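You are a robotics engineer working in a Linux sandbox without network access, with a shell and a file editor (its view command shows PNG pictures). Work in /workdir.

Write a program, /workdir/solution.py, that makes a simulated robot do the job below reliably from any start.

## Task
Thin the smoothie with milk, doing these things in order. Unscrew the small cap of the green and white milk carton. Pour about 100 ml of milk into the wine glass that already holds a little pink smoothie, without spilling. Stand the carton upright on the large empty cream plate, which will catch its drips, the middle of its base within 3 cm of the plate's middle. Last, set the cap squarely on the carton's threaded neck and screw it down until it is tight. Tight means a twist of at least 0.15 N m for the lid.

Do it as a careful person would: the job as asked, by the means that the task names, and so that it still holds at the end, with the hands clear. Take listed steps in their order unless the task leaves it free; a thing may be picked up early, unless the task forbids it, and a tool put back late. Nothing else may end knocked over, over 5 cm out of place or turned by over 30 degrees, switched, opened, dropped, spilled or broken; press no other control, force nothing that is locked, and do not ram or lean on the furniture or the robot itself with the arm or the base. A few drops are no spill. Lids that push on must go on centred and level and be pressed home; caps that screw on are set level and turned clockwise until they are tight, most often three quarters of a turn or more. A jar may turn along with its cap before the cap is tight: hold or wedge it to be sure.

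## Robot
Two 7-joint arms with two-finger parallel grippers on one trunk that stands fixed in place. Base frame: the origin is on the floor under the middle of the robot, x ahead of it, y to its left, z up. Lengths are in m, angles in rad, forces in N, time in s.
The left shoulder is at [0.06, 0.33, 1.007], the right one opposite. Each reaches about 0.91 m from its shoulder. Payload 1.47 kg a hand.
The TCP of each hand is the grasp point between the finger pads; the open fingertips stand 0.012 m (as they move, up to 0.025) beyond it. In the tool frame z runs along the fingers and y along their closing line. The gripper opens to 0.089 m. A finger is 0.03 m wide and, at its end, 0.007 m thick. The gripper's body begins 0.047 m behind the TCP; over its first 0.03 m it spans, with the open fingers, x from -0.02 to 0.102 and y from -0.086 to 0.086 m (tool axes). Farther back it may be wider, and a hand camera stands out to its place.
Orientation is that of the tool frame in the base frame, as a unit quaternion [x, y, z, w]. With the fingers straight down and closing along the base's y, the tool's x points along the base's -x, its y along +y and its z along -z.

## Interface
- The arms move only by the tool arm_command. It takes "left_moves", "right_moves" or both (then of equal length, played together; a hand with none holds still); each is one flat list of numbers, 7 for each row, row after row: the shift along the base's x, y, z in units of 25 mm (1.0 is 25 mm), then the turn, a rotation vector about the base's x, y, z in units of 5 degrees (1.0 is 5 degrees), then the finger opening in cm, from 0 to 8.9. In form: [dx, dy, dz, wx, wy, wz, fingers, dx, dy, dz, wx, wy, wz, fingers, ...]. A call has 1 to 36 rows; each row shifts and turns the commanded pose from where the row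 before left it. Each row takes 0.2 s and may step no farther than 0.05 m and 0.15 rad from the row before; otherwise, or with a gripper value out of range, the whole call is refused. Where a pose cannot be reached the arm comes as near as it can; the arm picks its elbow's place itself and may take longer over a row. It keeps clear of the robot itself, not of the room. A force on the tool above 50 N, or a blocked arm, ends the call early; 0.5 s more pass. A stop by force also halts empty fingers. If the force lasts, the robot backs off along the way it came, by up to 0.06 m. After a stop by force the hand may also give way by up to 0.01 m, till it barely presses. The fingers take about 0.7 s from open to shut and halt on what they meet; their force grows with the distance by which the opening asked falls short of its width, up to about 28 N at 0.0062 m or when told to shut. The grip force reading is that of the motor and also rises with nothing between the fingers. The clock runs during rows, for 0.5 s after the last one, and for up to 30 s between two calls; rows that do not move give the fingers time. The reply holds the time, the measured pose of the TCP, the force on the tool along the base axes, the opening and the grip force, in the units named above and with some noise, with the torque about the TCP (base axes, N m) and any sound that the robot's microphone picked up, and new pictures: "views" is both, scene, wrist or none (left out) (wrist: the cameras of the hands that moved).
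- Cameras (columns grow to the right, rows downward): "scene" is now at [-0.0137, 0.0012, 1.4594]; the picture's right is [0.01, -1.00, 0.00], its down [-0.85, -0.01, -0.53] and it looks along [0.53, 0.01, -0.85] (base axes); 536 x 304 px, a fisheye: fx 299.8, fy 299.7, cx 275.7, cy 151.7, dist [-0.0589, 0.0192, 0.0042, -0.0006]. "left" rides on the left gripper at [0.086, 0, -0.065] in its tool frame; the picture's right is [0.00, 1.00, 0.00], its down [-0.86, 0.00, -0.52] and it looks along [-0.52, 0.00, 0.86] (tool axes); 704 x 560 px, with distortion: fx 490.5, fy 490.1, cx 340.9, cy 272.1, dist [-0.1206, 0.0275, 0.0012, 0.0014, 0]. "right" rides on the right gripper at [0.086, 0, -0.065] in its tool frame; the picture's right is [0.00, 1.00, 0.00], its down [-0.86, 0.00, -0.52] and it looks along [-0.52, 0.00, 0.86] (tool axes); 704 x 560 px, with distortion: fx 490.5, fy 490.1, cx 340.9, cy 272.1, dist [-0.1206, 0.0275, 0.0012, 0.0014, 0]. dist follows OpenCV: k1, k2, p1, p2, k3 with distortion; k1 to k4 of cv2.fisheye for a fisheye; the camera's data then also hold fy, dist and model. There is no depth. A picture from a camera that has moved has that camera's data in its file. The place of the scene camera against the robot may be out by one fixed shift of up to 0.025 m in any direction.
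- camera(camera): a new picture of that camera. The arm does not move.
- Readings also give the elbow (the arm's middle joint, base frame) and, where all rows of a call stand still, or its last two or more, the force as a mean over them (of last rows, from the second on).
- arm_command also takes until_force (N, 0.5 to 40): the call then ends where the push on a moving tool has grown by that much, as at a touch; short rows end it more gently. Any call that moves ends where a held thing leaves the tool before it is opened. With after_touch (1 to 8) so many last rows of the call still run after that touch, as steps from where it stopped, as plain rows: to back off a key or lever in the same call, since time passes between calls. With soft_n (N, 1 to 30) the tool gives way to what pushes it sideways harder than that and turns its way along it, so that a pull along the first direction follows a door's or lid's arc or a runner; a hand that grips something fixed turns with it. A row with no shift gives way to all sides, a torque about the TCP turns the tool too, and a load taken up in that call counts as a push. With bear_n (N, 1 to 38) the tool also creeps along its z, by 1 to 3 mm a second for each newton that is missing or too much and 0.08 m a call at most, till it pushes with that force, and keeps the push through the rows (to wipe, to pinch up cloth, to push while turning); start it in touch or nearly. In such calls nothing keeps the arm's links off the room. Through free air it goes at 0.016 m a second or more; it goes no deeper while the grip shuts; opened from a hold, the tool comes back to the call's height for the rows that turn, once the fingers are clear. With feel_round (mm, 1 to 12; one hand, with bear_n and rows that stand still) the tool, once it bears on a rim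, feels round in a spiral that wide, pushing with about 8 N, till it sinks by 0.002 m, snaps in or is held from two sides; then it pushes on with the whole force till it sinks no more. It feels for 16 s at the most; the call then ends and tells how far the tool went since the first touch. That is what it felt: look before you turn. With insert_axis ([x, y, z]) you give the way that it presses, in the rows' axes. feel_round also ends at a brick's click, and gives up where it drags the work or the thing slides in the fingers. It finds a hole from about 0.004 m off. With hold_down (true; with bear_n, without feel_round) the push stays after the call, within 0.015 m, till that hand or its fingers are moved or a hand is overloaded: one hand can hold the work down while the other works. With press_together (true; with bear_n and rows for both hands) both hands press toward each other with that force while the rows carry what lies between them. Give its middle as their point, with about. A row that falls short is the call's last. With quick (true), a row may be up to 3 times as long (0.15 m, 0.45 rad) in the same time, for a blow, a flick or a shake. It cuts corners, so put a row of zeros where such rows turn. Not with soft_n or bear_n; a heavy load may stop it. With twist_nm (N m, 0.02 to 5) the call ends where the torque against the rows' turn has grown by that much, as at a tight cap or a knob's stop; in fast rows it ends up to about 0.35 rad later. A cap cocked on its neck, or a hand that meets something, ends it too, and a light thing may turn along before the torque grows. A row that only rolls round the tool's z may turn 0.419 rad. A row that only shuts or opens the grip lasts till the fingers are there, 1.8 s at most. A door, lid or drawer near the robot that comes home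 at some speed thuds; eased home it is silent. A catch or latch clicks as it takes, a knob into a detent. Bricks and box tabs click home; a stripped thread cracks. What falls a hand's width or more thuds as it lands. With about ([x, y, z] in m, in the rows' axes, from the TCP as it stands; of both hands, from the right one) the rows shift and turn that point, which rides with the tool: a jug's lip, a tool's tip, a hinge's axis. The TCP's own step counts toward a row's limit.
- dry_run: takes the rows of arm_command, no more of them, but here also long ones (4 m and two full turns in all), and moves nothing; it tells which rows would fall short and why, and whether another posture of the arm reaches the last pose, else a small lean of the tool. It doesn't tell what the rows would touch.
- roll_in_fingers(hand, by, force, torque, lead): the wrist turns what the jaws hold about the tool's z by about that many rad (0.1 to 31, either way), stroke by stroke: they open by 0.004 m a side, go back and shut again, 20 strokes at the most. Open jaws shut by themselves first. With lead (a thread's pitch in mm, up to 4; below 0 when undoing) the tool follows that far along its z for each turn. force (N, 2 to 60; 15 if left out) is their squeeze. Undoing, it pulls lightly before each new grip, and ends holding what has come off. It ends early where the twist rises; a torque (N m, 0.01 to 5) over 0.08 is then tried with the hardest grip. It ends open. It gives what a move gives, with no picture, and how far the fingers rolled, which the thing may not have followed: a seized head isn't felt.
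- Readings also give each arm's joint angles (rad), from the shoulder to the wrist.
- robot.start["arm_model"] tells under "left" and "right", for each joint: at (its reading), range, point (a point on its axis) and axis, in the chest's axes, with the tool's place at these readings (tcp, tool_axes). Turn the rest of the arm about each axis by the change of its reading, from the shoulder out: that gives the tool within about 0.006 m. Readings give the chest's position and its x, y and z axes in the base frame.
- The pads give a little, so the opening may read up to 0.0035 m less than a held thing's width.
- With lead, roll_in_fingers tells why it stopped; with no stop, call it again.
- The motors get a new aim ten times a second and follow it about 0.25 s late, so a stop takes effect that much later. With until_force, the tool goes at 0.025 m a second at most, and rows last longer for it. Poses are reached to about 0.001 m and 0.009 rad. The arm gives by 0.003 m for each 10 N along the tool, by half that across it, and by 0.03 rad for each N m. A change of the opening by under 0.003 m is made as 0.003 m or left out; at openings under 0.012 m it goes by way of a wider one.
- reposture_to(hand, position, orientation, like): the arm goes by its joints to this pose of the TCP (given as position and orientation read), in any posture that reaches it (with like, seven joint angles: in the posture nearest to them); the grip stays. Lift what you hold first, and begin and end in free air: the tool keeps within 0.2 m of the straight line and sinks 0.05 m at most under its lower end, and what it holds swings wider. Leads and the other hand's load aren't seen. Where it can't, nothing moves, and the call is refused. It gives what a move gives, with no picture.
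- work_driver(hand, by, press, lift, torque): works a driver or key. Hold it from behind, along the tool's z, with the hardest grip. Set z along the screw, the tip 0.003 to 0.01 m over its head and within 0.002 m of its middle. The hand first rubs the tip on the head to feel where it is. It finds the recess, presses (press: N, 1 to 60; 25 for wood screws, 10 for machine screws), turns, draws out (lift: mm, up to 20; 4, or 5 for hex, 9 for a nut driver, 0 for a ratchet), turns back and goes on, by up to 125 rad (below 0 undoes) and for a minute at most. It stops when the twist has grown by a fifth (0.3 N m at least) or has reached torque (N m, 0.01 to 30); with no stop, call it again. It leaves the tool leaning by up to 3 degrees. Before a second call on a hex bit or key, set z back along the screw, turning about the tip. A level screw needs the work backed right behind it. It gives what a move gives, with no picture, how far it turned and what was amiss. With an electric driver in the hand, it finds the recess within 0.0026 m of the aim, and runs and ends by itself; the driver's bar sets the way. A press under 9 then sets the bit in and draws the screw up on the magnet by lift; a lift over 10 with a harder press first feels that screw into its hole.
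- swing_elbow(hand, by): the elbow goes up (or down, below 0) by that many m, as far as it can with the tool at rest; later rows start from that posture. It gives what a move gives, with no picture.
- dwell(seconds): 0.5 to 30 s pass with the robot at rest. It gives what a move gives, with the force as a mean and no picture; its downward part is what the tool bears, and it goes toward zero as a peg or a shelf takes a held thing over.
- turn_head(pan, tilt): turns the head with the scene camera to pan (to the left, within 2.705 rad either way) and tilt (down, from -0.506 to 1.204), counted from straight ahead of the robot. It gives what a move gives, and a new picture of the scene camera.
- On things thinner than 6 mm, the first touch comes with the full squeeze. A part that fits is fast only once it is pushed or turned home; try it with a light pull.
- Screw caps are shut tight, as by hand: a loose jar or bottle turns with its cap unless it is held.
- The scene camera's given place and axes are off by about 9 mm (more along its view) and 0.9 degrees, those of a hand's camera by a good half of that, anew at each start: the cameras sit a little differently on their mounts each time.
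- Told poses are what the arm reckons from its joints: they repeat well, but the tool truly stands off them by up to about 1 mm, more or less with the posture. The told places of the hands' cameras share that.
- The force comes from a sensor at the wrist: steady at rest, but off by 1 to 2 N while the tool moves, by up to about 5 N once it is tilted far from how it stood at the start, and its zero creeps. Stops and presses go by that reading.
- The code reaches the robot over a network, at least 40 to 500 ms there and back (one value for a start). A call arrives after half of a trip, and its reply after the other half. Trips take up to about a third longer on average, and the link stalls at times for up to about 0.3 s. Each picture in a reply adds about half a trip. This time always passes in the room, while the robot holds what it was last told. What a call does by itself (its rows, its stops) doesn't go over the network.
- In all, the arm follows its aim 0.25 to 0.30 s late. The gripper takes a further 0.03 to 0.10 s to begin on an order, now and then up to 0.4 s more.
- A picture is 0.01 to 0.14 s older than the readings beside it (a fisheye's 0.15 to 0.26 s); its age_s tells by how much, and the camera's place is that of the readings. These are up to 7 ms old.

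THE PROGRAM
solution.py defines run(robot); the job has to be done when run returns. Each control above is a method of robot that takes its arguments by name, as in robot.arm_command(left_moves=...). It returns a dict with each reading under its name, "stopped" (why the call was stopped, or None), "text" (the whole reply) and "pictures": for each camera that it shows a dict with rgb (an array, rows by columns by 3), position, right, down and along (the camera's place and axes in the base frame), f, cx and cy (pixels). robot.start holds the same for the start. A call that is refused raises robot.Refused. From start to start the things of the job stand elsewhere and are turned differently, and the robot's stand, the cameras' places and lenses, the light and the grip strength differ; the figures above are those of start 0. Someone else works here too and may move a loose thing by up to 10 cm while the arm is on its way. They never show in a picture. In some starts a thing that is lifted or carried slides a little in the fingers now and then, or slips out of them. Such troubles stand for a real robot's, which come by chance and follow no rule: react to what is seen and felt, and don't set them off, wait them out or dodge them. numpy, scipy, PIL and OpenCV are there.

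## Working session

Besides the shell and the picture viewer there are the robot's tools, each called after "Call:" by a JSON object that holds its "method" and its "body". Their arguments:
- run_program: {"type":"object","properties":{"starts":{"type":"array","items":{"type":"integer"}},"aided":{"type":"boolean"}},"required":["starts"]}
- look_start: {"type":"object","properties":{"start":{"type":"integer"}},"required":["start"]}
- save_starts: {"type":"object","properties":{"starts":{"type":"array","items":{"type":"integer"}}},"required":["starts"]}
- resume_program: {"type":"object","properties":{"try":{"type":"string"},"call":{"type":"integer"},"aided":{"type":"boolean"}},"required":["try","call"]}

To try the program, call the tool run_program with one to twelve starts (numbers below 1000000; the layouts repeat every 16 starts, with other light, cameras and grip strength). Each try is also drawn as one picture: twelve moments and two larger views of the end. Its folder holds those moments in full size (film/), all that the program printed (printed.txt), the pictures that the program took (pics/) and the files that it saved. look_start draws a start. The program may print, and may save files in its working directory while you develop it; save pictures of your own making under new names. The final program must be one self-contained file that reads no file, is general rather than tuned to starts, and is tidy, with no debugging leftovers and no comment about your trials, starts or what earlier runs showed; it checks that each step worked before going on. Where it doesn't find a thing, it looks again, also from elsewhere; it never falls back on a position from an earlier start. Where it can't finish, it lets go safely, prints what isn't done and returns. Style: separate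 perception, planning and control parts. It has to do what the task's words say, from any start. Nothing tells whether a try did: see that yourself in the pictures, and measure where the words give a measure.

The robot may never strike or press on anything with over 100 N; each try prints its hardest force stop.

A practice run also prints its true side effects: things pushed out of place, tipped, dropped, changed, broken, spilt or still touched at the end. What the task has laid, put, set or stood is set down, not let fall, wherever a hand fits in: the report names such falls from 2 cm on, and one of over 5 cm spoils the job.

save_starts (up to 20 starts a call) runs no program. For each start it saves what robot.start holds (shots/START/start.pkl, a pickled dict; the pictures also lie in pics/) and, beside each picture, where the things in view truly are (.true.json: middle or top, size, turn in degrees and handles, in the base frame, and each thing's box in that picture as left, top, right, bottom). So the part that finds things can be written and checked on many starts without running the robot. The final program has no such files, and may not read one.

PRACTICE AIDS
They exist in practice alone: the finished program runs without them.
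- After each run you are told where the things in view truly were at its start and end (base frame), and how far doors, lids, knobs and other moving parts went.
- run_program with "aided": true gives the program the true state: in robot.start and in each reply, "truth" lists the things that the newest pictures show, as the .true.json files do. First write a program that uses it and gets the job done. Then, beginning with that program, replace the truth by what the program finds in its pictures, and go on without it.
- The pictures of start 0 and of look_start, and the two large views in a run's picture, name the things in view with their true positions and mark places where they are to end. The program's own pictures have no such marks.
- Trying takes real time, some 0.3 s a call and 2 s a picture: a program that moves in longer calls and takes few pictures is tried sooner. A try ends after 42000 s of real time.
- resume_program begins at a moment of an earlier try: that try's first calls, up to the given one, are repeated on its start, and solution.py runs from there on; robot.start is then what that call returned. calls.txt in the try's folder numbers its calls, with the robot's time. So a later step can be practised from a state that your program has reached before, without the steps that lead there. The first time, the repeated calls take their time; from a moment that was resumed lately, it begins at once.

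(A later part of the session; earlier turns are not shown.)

```bash
cd /workdir && cat src/60_job.py
```

```text
# ---------------------------------------------------------------------------
# Control: the job
# ---------------------------------------------------------------------------

CARTON_SQUEEZE = 0.054       # opening asked for a gentle grip on the carton
CAP_SQUEEZE = 0.020          # and for a firm one on the cap
ROUND_CAP = 0.045            # opening that passes round the cap
TIGHT = 0.25                 # twist on the cap, in N m
POUR_LAG = 1.2               # seconds for which milk still arrives after a look


def attempt(step, recover, tries=4):
    """Runs a step; after a setback it recovers and tries again."""
    for tries_left in reversed(range(tries)):
        try:
            return step()
        except Trouble as trouble:
            if not tries_left:
                raise
            print(f"Trying again: {trouble}.")
            recover()


class Job:
    """The steps of the job, and what is known of the things on the table."""

    def __init__(self, robot):
        self.link = Link(robot)
        self.left, self.right = Hand(self.link, "left"), Hand(self.link, "right")
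        self.table = TABLE_GUESS
        self.carton = self.plate = self.pool = None
        self.clearance = self.spot = None
        self.hold = None             # the right hand's side grip on the carton
        self.lifted = False          # whether the right hand bears the carton
        self.has_cap = False
        self.milk = None             # in the carton before the pour
        self.first_level = None      # in the glass before the pour
        self.poured = 0.0

    # Looking

    def survey(self):
        """Finds the carton, the plate and the glass, and maps the bare table."""
        hands = self.left, self.right
        views = [hand.view_in(self.link.robot.start) for hand in hands]
        for ahead, lean in ((0.38, 0.15), (0.46, 0.45), (0.36, -0.15), (None, None)):
            things = [find(views, self.table) for find in (find_carton, find_plate, find_pool)]
            if all(thing is not None for thing in things):
                break
            if ahead is None:
                names = [name for name, thing in zip(("carton", "plate", "glass"), things) if thing is None]
                raise Trouble(f"the {' and the '.join(names)} could not be found")
            for hand in hands:
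                hand.travel(survey_pose(hand, ahead, lean))
                views.append(hand.look())
        self.carton, self.plate, self.pool = things
        self.clearance = bare_table(views, self.table, self.carton)
        self.left.travel(resting_pose(self.left))

    def seek(self, hand, name, find, near):
        """Looks for a thing from high up, from several sides of where it was last seen."""
        target = at_height(near, self.table + 0.08)
        outward = np.sign(hand.arm.shoulder[1])
        hand.rise_to(self.table + CARTON_HEIGHT + HOVER)
        for aside in (-50, -95, 0, 45):
            bearing = hand.arm.azimuth(target) + np.pi + outward * aside * DEGREE
            try:
                hand.travel(viewpoint(hand, target, 0.48, 65 * DEGREE, bearing))
            except Trouble:
                continue
            found = find([hand.look()], self.table)
            if found is not None:
                return found
        raise Trouble(f"the {name} could not be found again")

    def calibrate(self, hand):
        """Measures the carton from all sides, which also tells how the hand's camera sits."""
        views = []
        for pose in calibration_poses(hand, self.carton.flange):
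            hand.travel(pose)
            views.append(hand.look())
        carton = calibrate_on_carton(views, self.table)
        if carton is None:
            raise Trouble("the carton did not stay in its place")
        self.carton = carton
        return views

    # Taking hold of the carton

    def take_carton(self):
        self.spot = work_spot(self.left, self.clearance, self.table, self.plate, self.pool)
        self.hover_over_carton()
        self.move_to_spot()
        self.grip_from_side()

    def hover_over_carton(self):
        for _ in range(5):
            aim = self.carton
            self.right.travel(down_pose(self.right, aim.flange + HOVER * UP, [aim.yaw, aim.yaw + np.pi]))
            seen = find_carton([self.right.look()], self.table)
            self.carton = seen or self.seek(self.right, "carton", find_carton, aim.flange)
            if seen and level_distance(seen.flange, aim.flange) < 0.02 and abs(wrap(seen.yaw - aim.yaw, np.pi)) < 0.15:
                return
        raise Trouble("the right hand could not line up with the carton")

    def squeeze_carton(self):
        self.right.set_fingers(CARTON_SQUEEZE)
        if not CARTON_SQUEEZE + 0.002 < self.right.gap < CARTON_WIDTH + 0.003:
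            raise Trouble("the fingers did not close on the carton's sides")

    def move_to_spot(self):
        """Takes the carton by its top, weighs it, and stands it ready for the side grip."""
        hand, flange = self.right, at_height(self.carton.flange, self.table + CARTON_HEIGHT)
        heading = heading_of(hand.axes[:, 0])
        hand.go(flange + 0.03 * UP, tool_down(heading + wrap(self.carton.yaw - heading, np.pi)), speed=0.12)
        try:
            hand.go(flange + TOP_GRIP * UP, until_force=5.0)
        except Trouble:
            hand.rise_to(flange[2] + HOVER)
            self.calibrate(hand)
            raise
        free_force, grip_height = hand.lift_force, hand.position[2]
        self.squeeze_carton()
        self.lifted = True
        hand.go(hand.position + 0.035 * UP, speed=0.06)
        weight = free_force - hand.lift_force
        if weight < EMPTY_WEIGHT + 0.8 * WANTED * MILK_WEIGHT:
            raise Trouble("the carton did not come up with the hand")
        self.milk = (weight - EMPTY_WEIGHT) / MILK_WEIGHT
        lift = carrying_lift(self.clearance, flange, self.spot, self.pool, 0.035)
        hand.rise_to(grip_height + lift, speed=0.12)
        heading = side_heading(hand, self.spot)
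        hand.travel(down_pose(hand, at_height(self.spot, grip_height + lift), [heading, heading + np.pi]), speed=0.13)
        self.carton = Carton(self.spot + CARTON_HEIGHT * UP, heading)
        hand.touch_down(lift)
        self.lifted = False
        hand.set_fingers(OPEN)

    def grip_from_side(self):
        hand, aim = self.right, self.carton
        behind = aim.flange - 0.105 * level_dir(aim.yaw)
        hand.rise_to(aim.flange[2] + 0.19)
        hand.repose(side_pose(hand, behind + 0.165 * UP, aim.yaw))
        hand.go(behind + 0.10 * UP)
        self.expect_carton(find_carton([hand.look()], self.table), aim, 0.025)
        hand.go(behind - SIDE_GRIP[0] * UP)
        self.calibration_views = self.calibrate(self.left)
        self.expect_carton(self.carton, aim, 0.03)
        R = tool_level(aim.yaw + wrap(self.carton.yaw - aim.yaw, np.pi))
        hand.go(self.carton.flange - 0.08 * R[:, 2], R, about=SIDE_GRIP)
        hand.go(self.carton.flange, R, about=SIDE_GRIP, until_force=3.0)
        self.squeeze_carton()
        self.expect_carton(fit_carton([self.left.look()], self.carton), self.carton, 0.008)
        self.hold = Hold(hand.look(), self.carton)

    def expect_carton(self, seen, aim, leeway):
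        self.carton = seen or aim
        if not seen or level_distance(seen.flange, aim.flange) > leeway or abs(wrap(seen.yaw - aim.yaw, np.pi)) > 0.2:
            raise Trouble("the carton is not where it was")

    def clear_off(self):
        """Leaves the carton standing and takes both hands back up, fingers downward."""
        hand = self.right
        self.left.rise_to(self.table + CARTON_HEIGHT + HOVER)
        self.left.travel(resting_pose(self.left))
        self.release_carton()
        if hand.axes[2, 2] > -0.5:
            hand.rise_to(self.table + 0.36)
            hand.repose(resting_pose(hand))

    def release_carton(self):
        hand = self.right
        if self.lifted and self.hold:
            self.set_on_spot()
        elif self.lifted:
            hand.touch_down(hand.position[2] - (self.table + CARTON_HEIGHT + TOP_GRIP))
        self.lifted, self.hold = False, None
        hand.set_fingers(OPEN)
        if hand.position[2] < self.table + CARTON_HEIGHT + 0.05:
            hand.go(hand.position - 0.03 * hand.axes[:, 2], speed=0.08)
        hand.rise_to(self.table + CARTON_HEIGHT + 0.11)

    # The cap

    def unscrew(self):
        hand, flange = self.left, self.carton.flange
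        hand.set_fingers(ROUND_CAP)
        hand.travel(down_pose(hand, flange + 0.045 * UP, self.carton.yaw + np.array([-0.5, 0.5]) * np.pi))
        R = hand.axes
        hand.touch_down(0.045 - finger_reach(ROUND_CAP))
        self.note_touch(hand.position[2] - finger_reach(ROUND_CAP) + 0.001)
        self.grip_cap(R)
        for _ in range(3):
            why, _ = hand.roll(by=-12, force=30, lead=-THREAD_PITCH * 1000)
            if "come off" in why:
                break
        else:
            raise Trouble("the cap did not come off")
        hand.go(hand.position + 0.03 * UP, speed=0.05)
        self.has_cap = True
        self.check_cap(hand.look())
        hand.rise_to(flange[2] + HOVER)

    def note_touch(self, flange_height):
        print('DEV touch', flange_height, self.carton.flange)

    def grip_cap(self, R):
        hand, grip = self.left, self.carton.flange + CAP_GRIP * UP
        hand.go(grip, R)
        hand.settle(grip, R)
        hand.set_fingers(CAP_SQUEEZE)
        if abs(hand.gap - 2 * CAP_RADIUS) > 0.003:
            raise Trouble("the fingers did not close on the cap")

    def check_cap(self, view):
        if self.left.gap < 2 * CAP_RADIUS - 0.004 or not shows_cap(view):
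            self.has_cap = False
            raise Trouble("the cap is not in the hand")

    def leave_cap(self):
        """Opens the left hand where it is, at the neck, and lifts it off."""
        self.has_cap = False
        self.left.set_fingers(ROUND_CAP)
        self.left.rise_to(self.carton.flange[2] + HOVER)

    def screw_on(self):
        hand, views = self.left, []
        above, azimuth = self.carton.flange + HOVER * UP, hand.arm.azimuth(self.carton.flange)
        for twist in (-55, 95):
            hand.travel(down_pose(hand, above, [azimuth + twist * DEGREE]))
            views.append(hand.look())
        self.check_cap(views[-1])
        self.expect_carton(fit_carton(views, self.carton), self.carton, 0.02)
        flange, R = self.carton.flange, tool_down(heading_of(hand.axes[:, 0]))
        hand.go(flange + (CAP_GRIP + 0.016) * UP, R, speed=0.1)
        hand.settle(flange + (CAP_GRIP + 0.016) * UP, R)
        hand.touch_down(0.011)
        print('DEV seated', hand.position - flange - CAP_GRIP * UP)
        if hand.position[2] > flange[2] + CAP_GRIP + 0.0062:
            hand.stay(bear_n=6, feel_round=4)
        for _ in range(3):
            why, _ = hand.roll(by=12, force=20, lead=THREAD_PITCH * 1000, torque=TIGHT)
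            if "torque" in why:
                break
        self.leave_cap()
        lift = cap_lift(hand.look(), self.carton)
        print('DEV lift', lift)
        if "torque" not in why or lift is None or lift > CAP_CLEARANCE + 0.0015:
            raise Trouble("the cap is not screwed down")

    # Carrying the open carton

    def check_hold(self):
        """Follows the carton's sliding in the fingers; a long slide calls for a new grip."""
        if not self.hold.follow(self.right.look()):
            raise Trouble("the carton is not seen in the hand")
        print('DEV hold', self.hold.shift, self.hold.pitch)
        if np.linalg.norm(self.hold.flange - SIDE_GRIP) > 0.012 or abs(self.hold.pitch) > 5 * DEGREE:
            raise Trouble("the carton slid in the fingers")

    def upright(self, heading):
        """The tool's axes with which the held carton hangs upright."""
        return tool_level(heading) @ turn([0, -self.hold.pitch, 0])

    def carry(self, place, lift, heading=None):
        """Brings the upright carton's base this far above a place."""
        heading = side_heading(self.right, place) if heading is None else heading
        self.right.go(place + (lift + CARTON_HEIGHT) * UP, self.upright(heading), about=self.hold.flange,
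                      speed=0.14, spin=0.6)

    def lift_carton(self):
        if not self.lifted:
            self.lifted = True
            self.right.go(self.right.position + 0.025 * UP, speed=0.05)
            self.check_hold()

    def back_to_spot(self, lift):
        """Brings the carton from wherever it is to above the work spot."""
        hand = self.right
        if hand.axes[2, 0] < 0.9:
            tilt = min(60 * DEGREE, np.arccos(hand.axes[2, 0]))
            high, heading = self.table + GLASS_RIM + 0.11, side_heading(hand, self.spot)
            hand.go(at_height(hand.position, high), tool_level(heading_of(hand.axes[:, 2]), tilt), speed=0.08, spin=0.4)
            hand.go(at_height(self.spot, high), tool_level(heading, tilt), speed=0.16)
            self.hold.follow(hand.look())
            self.carry(self.spot, lift)
        base = hand.in_base(self.hold.flange) - CARTON_HEIGHT * UP
        if level_distance(base, self.spot) > 0.03:
            high = max(base[2] - self.table, carrying_lift(self.clearance, base, self.spot, self.pool, 0.05))
            self.carry(at_height(base, self.table), high, heading_of(hand.axes[:, 2]))
            self.carry(self.spot, high)
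        if hand.in_base(self.hold.flange)[2] > self.table + CARTON_HEIGHT + lift + 0.01:
            self.carry(self.spot, lift)

    def set_on_spot(self):
        self.back_to_spot(0.05)
        self.set_down(self.table)

    def set_down(self, floor):
        """Lowers the carton by feel, and opens the fingers so that it stands by itself."""
        hand = self.right
        self.hold.follow(hand.look())
        hand.touch_down(max(0.0, hand.in_base(self.hold.flange)[2] - CARTON_HEIGHT - floor))
        self.lifted = False
        self.carton = Carton(at_height(hand.in_base(self.hold.flange), floor + CARTON_HEIGHT),
                             heading_of(hand.axes[:, 2]))
        hand.set_fingers(CARTON_WIDTH + 0.012)

    def grip_again(self):
        self.right.go(self.carton.flange, tool_level(self.carton.yaw), about=SIDE_GRIP, speed=0.06)
        self.squeeze_carton()
        self.check_hold()
        self.carton = self.carton._replace(flange=at_height(self.right.in_base(self.hold.flange), self.carton.flange[2]))

    def rest_carton(self):
        """Stands the carton on the work spot and takes it anew."""
        if self.lifted:
            self.set_on_spot()
            self.grip_again()

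    # Pouring

    def watch_glass(self):
        """Sets the left camera on the glass, from where it can see the level during the pour."""
        for _ in range(4):
            aim, heading = self.pool, pouring_heading(self.right, self.clearance, self.pool)
            self.left.travel(viewpoint(self.left, at_height(aim, self.table + 0.13), 0.32, 38 * DEGREE,
                                       heading + 135 * DEGREE, 20 * DEGREE))
            view = self.left.look()
            seen = self.find_glass([view], self.table)
            self.pool = self.seek(self.left, "glass", self.find_glass, aim) if seen is None else seen
            if seen is not None and level_distance(seen, aim) < 0.03:
                if self.first_level is None:
                    self.first_level = read_level(view, self.pool, self.table) or self.pool[2]
                return heading
        raise Trouble("the glass could not be kept in view")

    def find_glass(self, views, table):
        pool = find_pool(views, table, self.pool[2] - table)
        return pool if pool is not None and level_distance(pool, self.pool) < 0.14 else None

    def measure_poured(self):
        level = read_level(self.left.look(), self.pool, self.table)
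        if level is None:
            return None
        self.pool = at_height(self.pool, level)
        return bowl_volume(self.first_level - self.table, level - self.table)

    def tilt_over_glass(self, heading, tilt, **options):
        R = tool_level(heading, tilt) @ turn([0, -self.hold.pitch, 0])
        self.right.go(lip_place(self.pool, self.table, heading, tilt), R, about=self.hold.lip, **options)

    def pour(self):
        hand, heading = self.right, self.watch_glass()
        brim = brim_tilt(self.milk - self.poured)
        self.lift_carton()
        print('DEV weigh before', self.link.call("dwell", seconds=1.5)["right_mean force"], self.milk)
        high, tilt = self.table + GLASS_RIM + 0.11, min(60 * DEGREE, brim - 20 * DEGREE)
        hand.go(at_height(hand.position, high), tool_level(heading_of(hand.axes[:, 2]), tilt), speed=0.14, spin=0.5)
        R = tool_level(heading, tilt)
        hand.go(at_height(self.pool - R @ self.hold.lip, high), R, speed=0.14, spin=0.5)
        self.check_hold()
        self.check_glass()
        self.tilt_over_glass(heading, brim - 8 * DEGREE, speed=0.08, spin=0.3)
        self.check_hold()
        self.check_glass()
        tilt = brim - 3 * DEGREE
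        for _ in range(3):
            tilt = self.let_run(heading, tilt)
            if self.poured > 0.9 * WANTED:
                return
            tilt -= 2 * DEGREE
        raise Trouble(f"only {self.poured:.0f} ml went into the glass")

    def check_glass(self):
        seen = fit_pool([self.left.look()], self.pool, self.table)
        if seen is None or level_distance(seen, self.pool) > 0.006:
            raise Trouble("the glass is not where it was")

    def let_run(self, heading, tilt):
        """Tilts step by step till the level in the glass has risen enough; gives the last tilt."""
        hand, before = self.right, self.poured
        self.tilt_over_glass(heading, tilt, speed=0.03, spin=0.1)
        full_force, clock, flow, cycle = hand.lift_force, self.link.readings["time_s"], 0.0, 0.0
        last_tilt = brim_tilt(max(self.milk - WANTED, 0)) + 12 * DEGREE
        while self.poured + flow * (POUR_LAG + cycle / 2) < WANTED and tilt < last_tilt:
            tilt += tilt_step(tilt, flow, WANTED - self.poured)
            self.tilt_over_glass(heading, tilt, speed=0.05, spin=0.35)
            cycle, clock = self.link.readings["time_s"] - clock, self.link.readings["time_s"]
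            weighed, seen = before + (hand.lift_force - full_force) / MILK_WEIGHT, self.measure_poured()
            poured = weighed if seen is None else max(seen, weighed - 45)
            flow, self.poured = max(0.0, (poured - self.poured) / cycle), poured
            print('DEV pour %.1f tilt %.1f seen %s weighed %.0f flow %.1f' % (clock, tilt / DEGREE, seen, weighed, flow))
        self.tilt_over_glass(heading, brim_tilt(self.milk - self.poured) - 6 * DEGREE, speed=0.1, spin=0.6)
        hand.stay(rows=4)
        self.poured = self.measure_poured() or self.poured
        print('DEV poured', self.poured, (hand.lift_force - full_force) / MILK_WEIGHT)
        return tilt

    # The plate

    def watch_plate(self):
        for _ in range(4):
            aim = self.plate
            self.left.rise_to(self.table + 0.36)
            self.left.travel(viewpoint(self.left, aim, 0.50, 62 * DEGREE,
                                       side_heading(self.right, aim) + 100 * DEGREE, 20 * DEGREE))
            seen = find_plate([self.left.look()], self.table)
            self.plate = self.seek(self.left, "plate", find_plate, aim) if seen is None else seen
            if seen is not None and level_distance(seen, aim) < 0.04:
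                return
        raise Trouble("the plate could not be kept in view")

    def stand_on_plate(self):
        hand = self.right
        self.lift_carton()
        self.back_to_spot(0.05)
        print('DEV weigh after', self.link.call("dwell", seconds=1.5)["right_mean force"], self.measure_poured())
        self.watch_plate()
        self.check_hold()
        place = at_height(self.plate, self.table)
        headings = [heading for heading in side_heading(hand, place) + np.array([3, 10, -6, 17, 25]) * DEGREE]
        heading = next((heading for heading in headings if hand.can_reach(
            [(place + (lift + CARTON_HEIGHT) * UP - tool_level(heading) @ (SIDE_GRIP + [0, 0, back]), tool_level(heading))
             for lift, back in ((0.05, 0), (0, 0), (0, 0.03), (0.2, 0.03))])), headings[0])
        lift = carrying_lift(self.clearance, self.spot, place, self.pool, 0.05)
        self.carry(self.spot, lift)
        self.carry(place, lift, heading)
        self.check_hold()
        seen = fit_plate([self.left.look()], self.plate, least_share=0.4)
        if seen is None or level_distance(seen, self.plate) > 0.01:
            raise Trouble("the plate is not where it was")
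        self.set_down(self.table + PLATE_FLOOR)
        self.grip_again()

    def finish(self):
        """Takes both hands off, and makes sure that the carton stands in the plate's middle."""
        self.left.rise_to(self.table + 0.40)
        self.left.travel(viewpoint(self.left, self.plate + 0.06 * UP, 0.46, 68 * DEGREE,
                                   side_heading(self.right, self.plate) + 100 * DEGREE, 20 * DEGREE))
        self.release_carton()
        view = self.left.look()
        carton, plate = fit_carton([view], self.carton), fit_plate([view], self.plate, least_share=0.4)
        print('DEV final', carton, plate)
        if carton is None or plate is None or level_distance(carton.flange, plate) > 0.025:
            raise Trouble("the carton was not seen standing in the middle of the plate")

    def let_go(self):
        """Sets down whatever the hands hold."""
        self.release_carton()

    def steps(self):
        yield "find the things", self.survey
        yield "take hold of the carton", lambda: attempt(self.take_carton, self.clear_off)
        yield "unscrew the cap", lambda: attempt(self.unscrew, self.leave_cap, 2)
        yield "pour the milk", lambda: attempt(self.pour, self.rest_carton)
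        yield "stand the carton on the plate", lambda: attempt(self.stand_on_plate, self.rest_carton)
        yield "screw the cap down", self.screw_on
        yield "check the carton with the hands clear", self.finish


def run(robot):
    job = Job(robot)
    steps = list(job.steps())
    for number, (_, step) in enumerate(steps):
        try:
            step()
        except Trouble as trouble:
            print(f"Stopped: {trouble}. Not done: {', '.join(name for name, _ in steps[number:])}.")
            try:
                job.let_go()
            except Trouble as further:
                print(f"Not all could be set down: {further}.")
            return
    print(f"Done: about {job.poured:.0f} ml poured, the carton stands on the plate, and its cap is tight.")
```

```bash
cd /workdir && cat dev/mock.py dev/lg.py dev/calls.py dev/pl.py dev/layouts.py dev/t10.py; ls runs; ls runs/009_start6; cat runs/009_start4/printed.txt | head -80
```

```text
import glob as _g,sys,json,io,contextlib,time
for _f in sorted(_g.glob('/workdir/src/*.py')): exec(compile(open(_f).read(),_f,'exec'))
from layouts import layout,start
np.set_printoptions(precision=3,suppress=True,linewidth=200)
class Refused(Exception): pass
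class Mock:
    Refused=Refused
    def __init__(s,n,shift=None):
        s.start=start(n); T=layout(n); s.r={k:v for k,v in s.start.items()}
        s.c=at_height(T['long life milk carton']['centre'],0.9525); s.yaw=np.radians(T['long life milk carton']['yaw']); s.plate=at_height(T['side plate']['centre'],0.78)
        s.pool=at_height([t for f in _g.glob(f'/workdir/shots/{n%16}/pics/*.true.json') for t in json.load(open(f))['things'] if t['name']=='wine glass' and t['yaw']!=-90.0][0]['centre'],0.876)
        if shift is not None: s.c+=shift[0]; s.plate+=shift[1]; s.pool+=shift[2]
        s.A={h:Kinematics(s.start['arm_model'][h],np.array(s.start['chest position']),s.start['chest axes']) for h in('left','right')}
        s.held=None; s.t=0; s.milk=330; s.poured=0; s.minm={'left':9,'right':9}; s.calls=0; s.pics=0; s.cap=False; s.near=9; s.said=set()
    def pose(s,h): return np.array(s.r[h+'_position']),Rotation.from_quat(s.r[h+'_orientation']).as_matrix()
    def put(s,h,p,R,q):
        s.r[h+'_position']=list(p); s.r[h+'_orientation']=list(Rotation.from_matrix(R).as_quat()); s.r[h+'_joint angles']=list(q); s.minm[h]=min(s.minm[h],s.A[h].margin(q))
        if h=='right' and s.held is not None: s.c=p+R@s.held[0]; s.yaw=heading_of(R@s.held[1])
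        S={}
        for k in s.A:
            tcp,tool,P,_=s.A[k].forward(np.array(s.r[k+'_joint angles'])); C=[P[2],P[3],P[4],tcp-0.247*tool[:,2],tcp]
            S[k]=np.vstack([np.linspace(a,b,6) for a,b in zip(C,C[1:])])
        D=np.linalg.norm(S['left'][:,None]-S['right'][None],axis=2); s.near=min(s.near,D.min())
        f=sys._getframe(); names=[]
        while f:
            if type(f.f_locals.get('self')).__name__=='Job': names.append(f.f_code.co_name)
            f=f.f_back
        tag='/'.join(names[::-1])
        if D.min()<0.12 and ('n',tag) not in s.said: s.said.add(('n',tag)); print('NEAR',tag,h,'%.2f'%D.min(),np.unravel_index(D.argmin(),D.shape),s.pose('left')[0],s.pose('right')[0])
        if h=='right' and s.A[h].margin(q)<0.2 and ('m',tag) not in s.said: s.said.add(('m',tag)); print('MARGIN',tag,p,q)
    def reply(s,stopped=None,**k):
        s.calls+=1; s.r['time_s']=s.t; s.r['right_ft_force']=[0,0,-(0.35+0.0101*(s.milk-s.poured))*(s.held is not None and s.c[2]>0.9535 and not stopped)]
        return dict(s.r,stopped=stopped,**k)
    def arm_command(s,left_moves=None,right_moves=None,until_force=None,**k):
        h='left' if left_moves else 'right'; rows=np.array(left_moves or right_moves).reshape(-1,7); assert len(rows)<=36
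        p,R=s.pose(h); st=None
        for r in rows:
            assert np.linalg.norm(r[:3])*0.025<=0.05 and np.linalg.norm(r[3:6])*5*DEGREE<=0.15,r
            p=p+r[:3]*0.025; R=turn(r[3:6]*5*DEGREE)@R; s.t+=0.2
            q=s.A[h].solve(p,R,np.array(s.r[h+'_joint angles']))
            if q is None: print('SHORT',h,p,np.array(s.r[h+'_joint angles'])); break
            s.put(h,p,R,q); g=r[6]/100
            if h=='right':
                if g<0.06 and s.held is None: s.held=(R.T@(s.c-p),R.T@level_dir(s.yaw))
                if g>0.06: s.held=None
                s.r['right_finger_gap']=max(g,0.0587)
                if until_force and s.held is not None and s.c[2]<0.9525+0.009*(level_distance(s.c,s.plate)<0.05): st='touch'; break
            else:
                s.r['left_finger_gap']=max(g,0.027)
                if until_force and p[2]<s.c[2]+(0.0335 if g<0.03 else 0.0225): st='touch'; break
        s.t+=0.5
        R=s.pose('right')[1]
        if s.held is not None and abs(R[2,2])<0.3 and R[2,0]<0.5: s.poured+=max(0,s.milk-s.poured-capacity(np.arccos(R[2,0])))*0.15
        return s.reply(st)
    def reposture_to(s,hand,position,orientation,like): s.put(hand,position,Rotation.from_quat(orientation).as_matrix(),np.array(like)); s.t+=2.5; return s.reply()
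    def dry_run(s,**k): return {}
    def camera(s,camera): s.pics+=1; s.t+=0.4; return {'pictures':s.start['pictures']}
    def roll_in_fingers(s,by,**k):
        s.t+=25; p,R=s.pose('left'); q=np.array(s.r['left_joint angles']); d=(2.9 if by<0 else -2.4)-q[6]; q[6]+=d; s.put('left',p,turn(d*UP)@R,q); return s.reply('come off' if by<0 else 'torque')
Hand.look=lambda self:self.link.call('camera',camera=self.name) and None
find_carton=lambda *a:Carton(M.c.copy(),M.yaw)
fit_carton=calibrate_on_carton=lambda *a,**k:Carton(M.c.copy(),M.yaw)
find_plate=fit_plate=lambda *a,**k:M.plate.copy()
find_pool=fit_pool=lambda *a,**k:M.pool.copy()
read_level=lambda *a:0.876+np.interp(M.poured,[bowl_volume(0.116,h) for h in np.arange(0.116,0.19,0.002)],np.arange(0,0.074,0.002)[:len(np.arange(0.116,0.19,0.002))])
shows_cap=lambda v:True
cap_lift=lambda *a:0.003
Hold.__init__=lambda self,v,c:self.__dict__.update(first_flange=M.held[0],shift=np.zeros(3),pitch=0.0)
Hold.follow=lambda self,v:True
if __name__=='__main__':
  for n in map(int,sys.argv[1:]):
    M=Mock(n); b=io.StringIO(); t=time.time()
    try:
        with contextlib.redirect_stdout(b): run(M)
    finally: print(n,'t %.0f calls %d pics %d'%(M.t,M.calls,M.pics),'margins %.2f %.2f near %.2f'%(*M.minm.values(),M.near),'cpu %.0f'%(time.time()-t),*['\n   '+l for l in b.getvalue().splitlines() if not l.startswith(('DEV','Done'))])
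import pickle,sys,cv2,numpy as np
def load(run):
    L=pickle.load(open(f'/workdir/runs/{run}/log.pkl','rb'))
    return L
def img(p): return cv2.imdecode(p['rgb'],1)
def pics(L,tag,cam=None):
    out=[]
    for e in L:
        if e['tag'].startswith(tag):
            for c,p in e['reply']['pics'].items():
                if cam in(None,c) and e['call']=='camera': q=dict(p); q['rgb']=img(p); q['tag']=e['tag']; q['cam']=c; q['reply']=e['reply']; out.append(q)
    return out
def sheet(ims,out,cols=3,sc=0.75,labels=None):
    ims=[cv2.resize(i,None,fx=sc,fy=sc,interpolation=cv2.INTER_AREA if sc<1 else cv2.INTER_CUBIC) for i in ims]
    h=max(i.shape[0] for i in ims); w=max(i.shape[1] for i in ims)
    W=np.zeros((h*((len(ims)+cols-1)//cols),w*cols,3),np.uint8)
    for k,i in enumerate(ims):
        i=np.ascontiguousarray(i)
        if labels: cv2.putText(i,labels[k],(3,14),0,0.45,(255,255,0),1)
        W[(k//cols)*h:(k//cols)*h+i.shape[0],(k%cols)*w:(k%cols)*w+i.shape[1]]=i
    cv2.imwrite(out,W[...,::-1])
if __name__=='__main__':
    L=load(sys.argv[1]); P=[p for t in sys.argv[4:] for p in pics(L,t)]
    sheet([p['rgb'] for p in P],'/workdir/v/a.png',int(sys.argv[2]),float(sys.argv[3]),[p['tag'] for p in P])
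import sys
from lg import *
L=load(sys.argv[1]); a=int(sys.argv[2]) if len(sys.argv)>2 else 0; b=int(sys.argv[3]) if len(sys.argv)>3 else 10**9
h=sys.argv[4] if len(sys.argv)>4 else 'right'
for i,e in list(enumerate(L))[a:b]:
    r=e['reply']
    if h+'_position' in r: print(i,e['call'][:7],e['tag'][-44:],r['time_s'],r[h+'_position'],r[h+'_ft_force'],r[h+'_finger_gap'],r[h+'_grasp_force'],r[h+'_joint angles'],(r['stopped'] or '')[:60] if 'stopped' in r else '')
    else: print(i,e['call'],e['tag'],e['kw'].get('camera'),e['text'][:200])
import glob as _g
for _f in sorted(_g.glob('/workdir/src/[0-4]*.py')): exec(compile(open(_f).read(),_f,'exec'))
from lg import load,img,sheet
from layouts import *
np.set_printoptions(precision=4,suppress=True,linewidth=200)
def views(run,cams=None):
    L=load(run); cams=cams or {'left':Camera(),'right':Camera()}; out=[]; st={}; T={}
    for e in L:
        r=e['reply']; st.update(r)
        for t in r.get('truth') or []:
            if t['name']!='wine glass' or 'wine glass' not in T or t['yaw']!=-90.0: T[t['name']]=t
        if e['call']=='start': continue
        for c,p in r['pics'].items():
            if c=='scene': continue
            q=dict(p); q['rgb']=img(p)
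            v=View(q,cams[c],np.array(st[c+'_position']),Rotation.from_quat(st[c+'_orientation']).as_matrix(),st[c+'_finger_gap'])
            v.tag=e['tag']; v.cam=c; v.T=dict(T); v.st=dict(st); v.raw=q['rgb']; out.append(v)
    return out
def sel(V,tag,cam=None): return [v for v in V if v.tag.startswith(tag) and cam in(None,v.cam)]
def shot(s):
    d=start(s); out=[]
    for c in('left','right'):
        v=View(d['pictures'][c],Camera(),np.array(d[c+'_position']),Rotation.from_quat(d[c+'_orientation']).as_matrix(),d[c+'_finger_gap']); v.raw=d['pictures'][c]['rgb']; out.append(v)
    return out
def draw(v,outlines,crop=None,z=2,err=None):
    im=np.clip(v.rgb*(0.6+0.4*v.image('unhidden')[...,None]),0,255).astype(np.uint8)
    allp=np.vstack([v.project(o.points,err) for o in outlines]); c=allp.mean(0).round().astype(int)
    x0,y0=(0,0) if crop is None else np.clip(c-crop//2,0,v.size-crop)
    if crop: im=im[y0:y0+crop,x0:x0+crop]
    im=cv2.resize(im,None,fx=z,fy=z,interpolation=cv2.INTER_CUBIC)
    for o in outlines:
        for p in v.project(o.points,err)[o.on_side(v.origin)]:
            cv2.circle(im,tuple(int(k) for k in ((p-[x0,y0]+0.5)*z-0.5).round()),1,(255,0,0),-1)
    return im
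import json,glob,pickle,numpy as np
def layout(s):
    T={}
    for f in glob.glob(f'/workdir/shots/{s%16}/pics/*.true.json'):
        for t in json.load(open(f))['things']: T[t['name']]=t
    return T
def start(s): return pickle.load(open(f'/workdir/shots/{s}/start.pkl','rb'))
from pl import *
import time,sys
for run in sys.argv[1:]:
    V=[v for v in views(run) if v.cam=='right']
    k=max(i for i,v in enumerate(V) if v.tag.endswith('grip_from_side'))
    v=V[k]; H=Hold(v,Carton(v.tool_position+v.tool_axes@np.array([0.103,0,0.008]),0))
    out=[]
    for w in V[k+1:]:
        t=time.time(); H.count=None; x=H.slide_in(w); t=time.time()-t
        out.append(f"{H.count}"+('None' if x is None else '' if abs(x[0])<0.001 and abs(x[3])<0.01 else ' [%.1f %.1f p%.3f]'%(x[0]*1e3,x[2]*1e3,x[3])))
    print(run,len(H.face),'%.2fs'%t,' '.join(out))
002_start9
003_start9
004_start9
005_start9
006_start0
008_start3
008_start9
009_start0
009_start1
009_start10
009_start11
009_start12
009_start13
009_start2
009_start4
009_start5
009_start6
009_start7
009_start8
calls.txt
film
film.png
log.pkl
pics
printed.txt
solution.py
DEV touch 0.9519825544497864 [ 0.4713 -0.11    0.9517]
DEV hold [ 0.      0.0001 -0.0001] -0.0011431809844868496
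DEV weigh before [0.35, -0.31, -4.1] 410.89108910891093
DEV hold [0.0001 0.0001 0.    ] 0.0009573951512741292
DEV hold [0.0001 0.0001 0.    ] 0.0012059330528277163
DEV pour 123.5 tilt 86.8 seen -0.8209179303142592 weighed 50 flow 4.5
DEV pour 124.7 tilt 87.8 seen -0.8209179303142592 weighed 30 flow 0.0
DEV pour 125.9 tilt 89.1 seen 0.0 weighed -10 flow 0.7
DEV pour 126.9 tilt 90.4 seen 0.0 weighed 10 flow 0.0
DEV pour 128.1 tilt 91.7 seen -1.6345976260830335 weighed 40 flow 0.0
DEV pour 129.3 tilt 93.0 seen 8.507753913367507 weighed 0 flow 8.5
DEV pour 130.3 tilt 93.2 seen 15.67575047473245 weighed 10 flow 7.2
DEV pour 131.3 tilt 93.7 seen 18.448298420537252 weighed 40 flow 2.8
DEV pour 132.3 tilt 95.0 seen 31.92094319275556 weighed 20 flow 13.5
DEV pour 133.3 tilt 95.0 seen 51.403649095745195 weighed 69 flow 19.5
DEV pour 134.3 tilt 95.0 seen 63.18058719450315 weighed 59 flow 11.8
DEV pour 135.3 tilt 95.0 seen 73.01219360519305 weighed 50 flow 9.8
DEV pour 136.3 tilt 95.0 seen 78.5527310454856 weighed 89 flow 5.5
DEV pour 137.3 tilt 95.0 seen 85.27258297859578 weighed 119 flow 6.7
DEV pour 138.3 tilt 95.0 seen 95.40595992150865 weighed 99 flow 10.1
DEV poured 97.6633189895903 89.10891089108911
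DEV weigh after [0.45, -0.05, -3.06] 96.53531720971088
DEV hold [ 0.      0.0001 -0.0001] 0.00042748752327893103
DEV hold [ 0.0001  0.0002 -0.    ] 0.0012661180321810325
DEV hold [-0.0026  0.0002 -0.    ] 0.0020335543897049544
DEV seated [-0.0001 -0.      0.004 ]
DEV lift 0.0030551796405525744
DEV final Carton(flange=array([0.5256, 0.3444, 0.9572]), yaw=np.float64(0.35256853390006915)) [0.5274 0.3426 0.7778]
Done: about 98 ml poured, the carton stands on the plate, and its cap is tight.
DEV wall 3896
```

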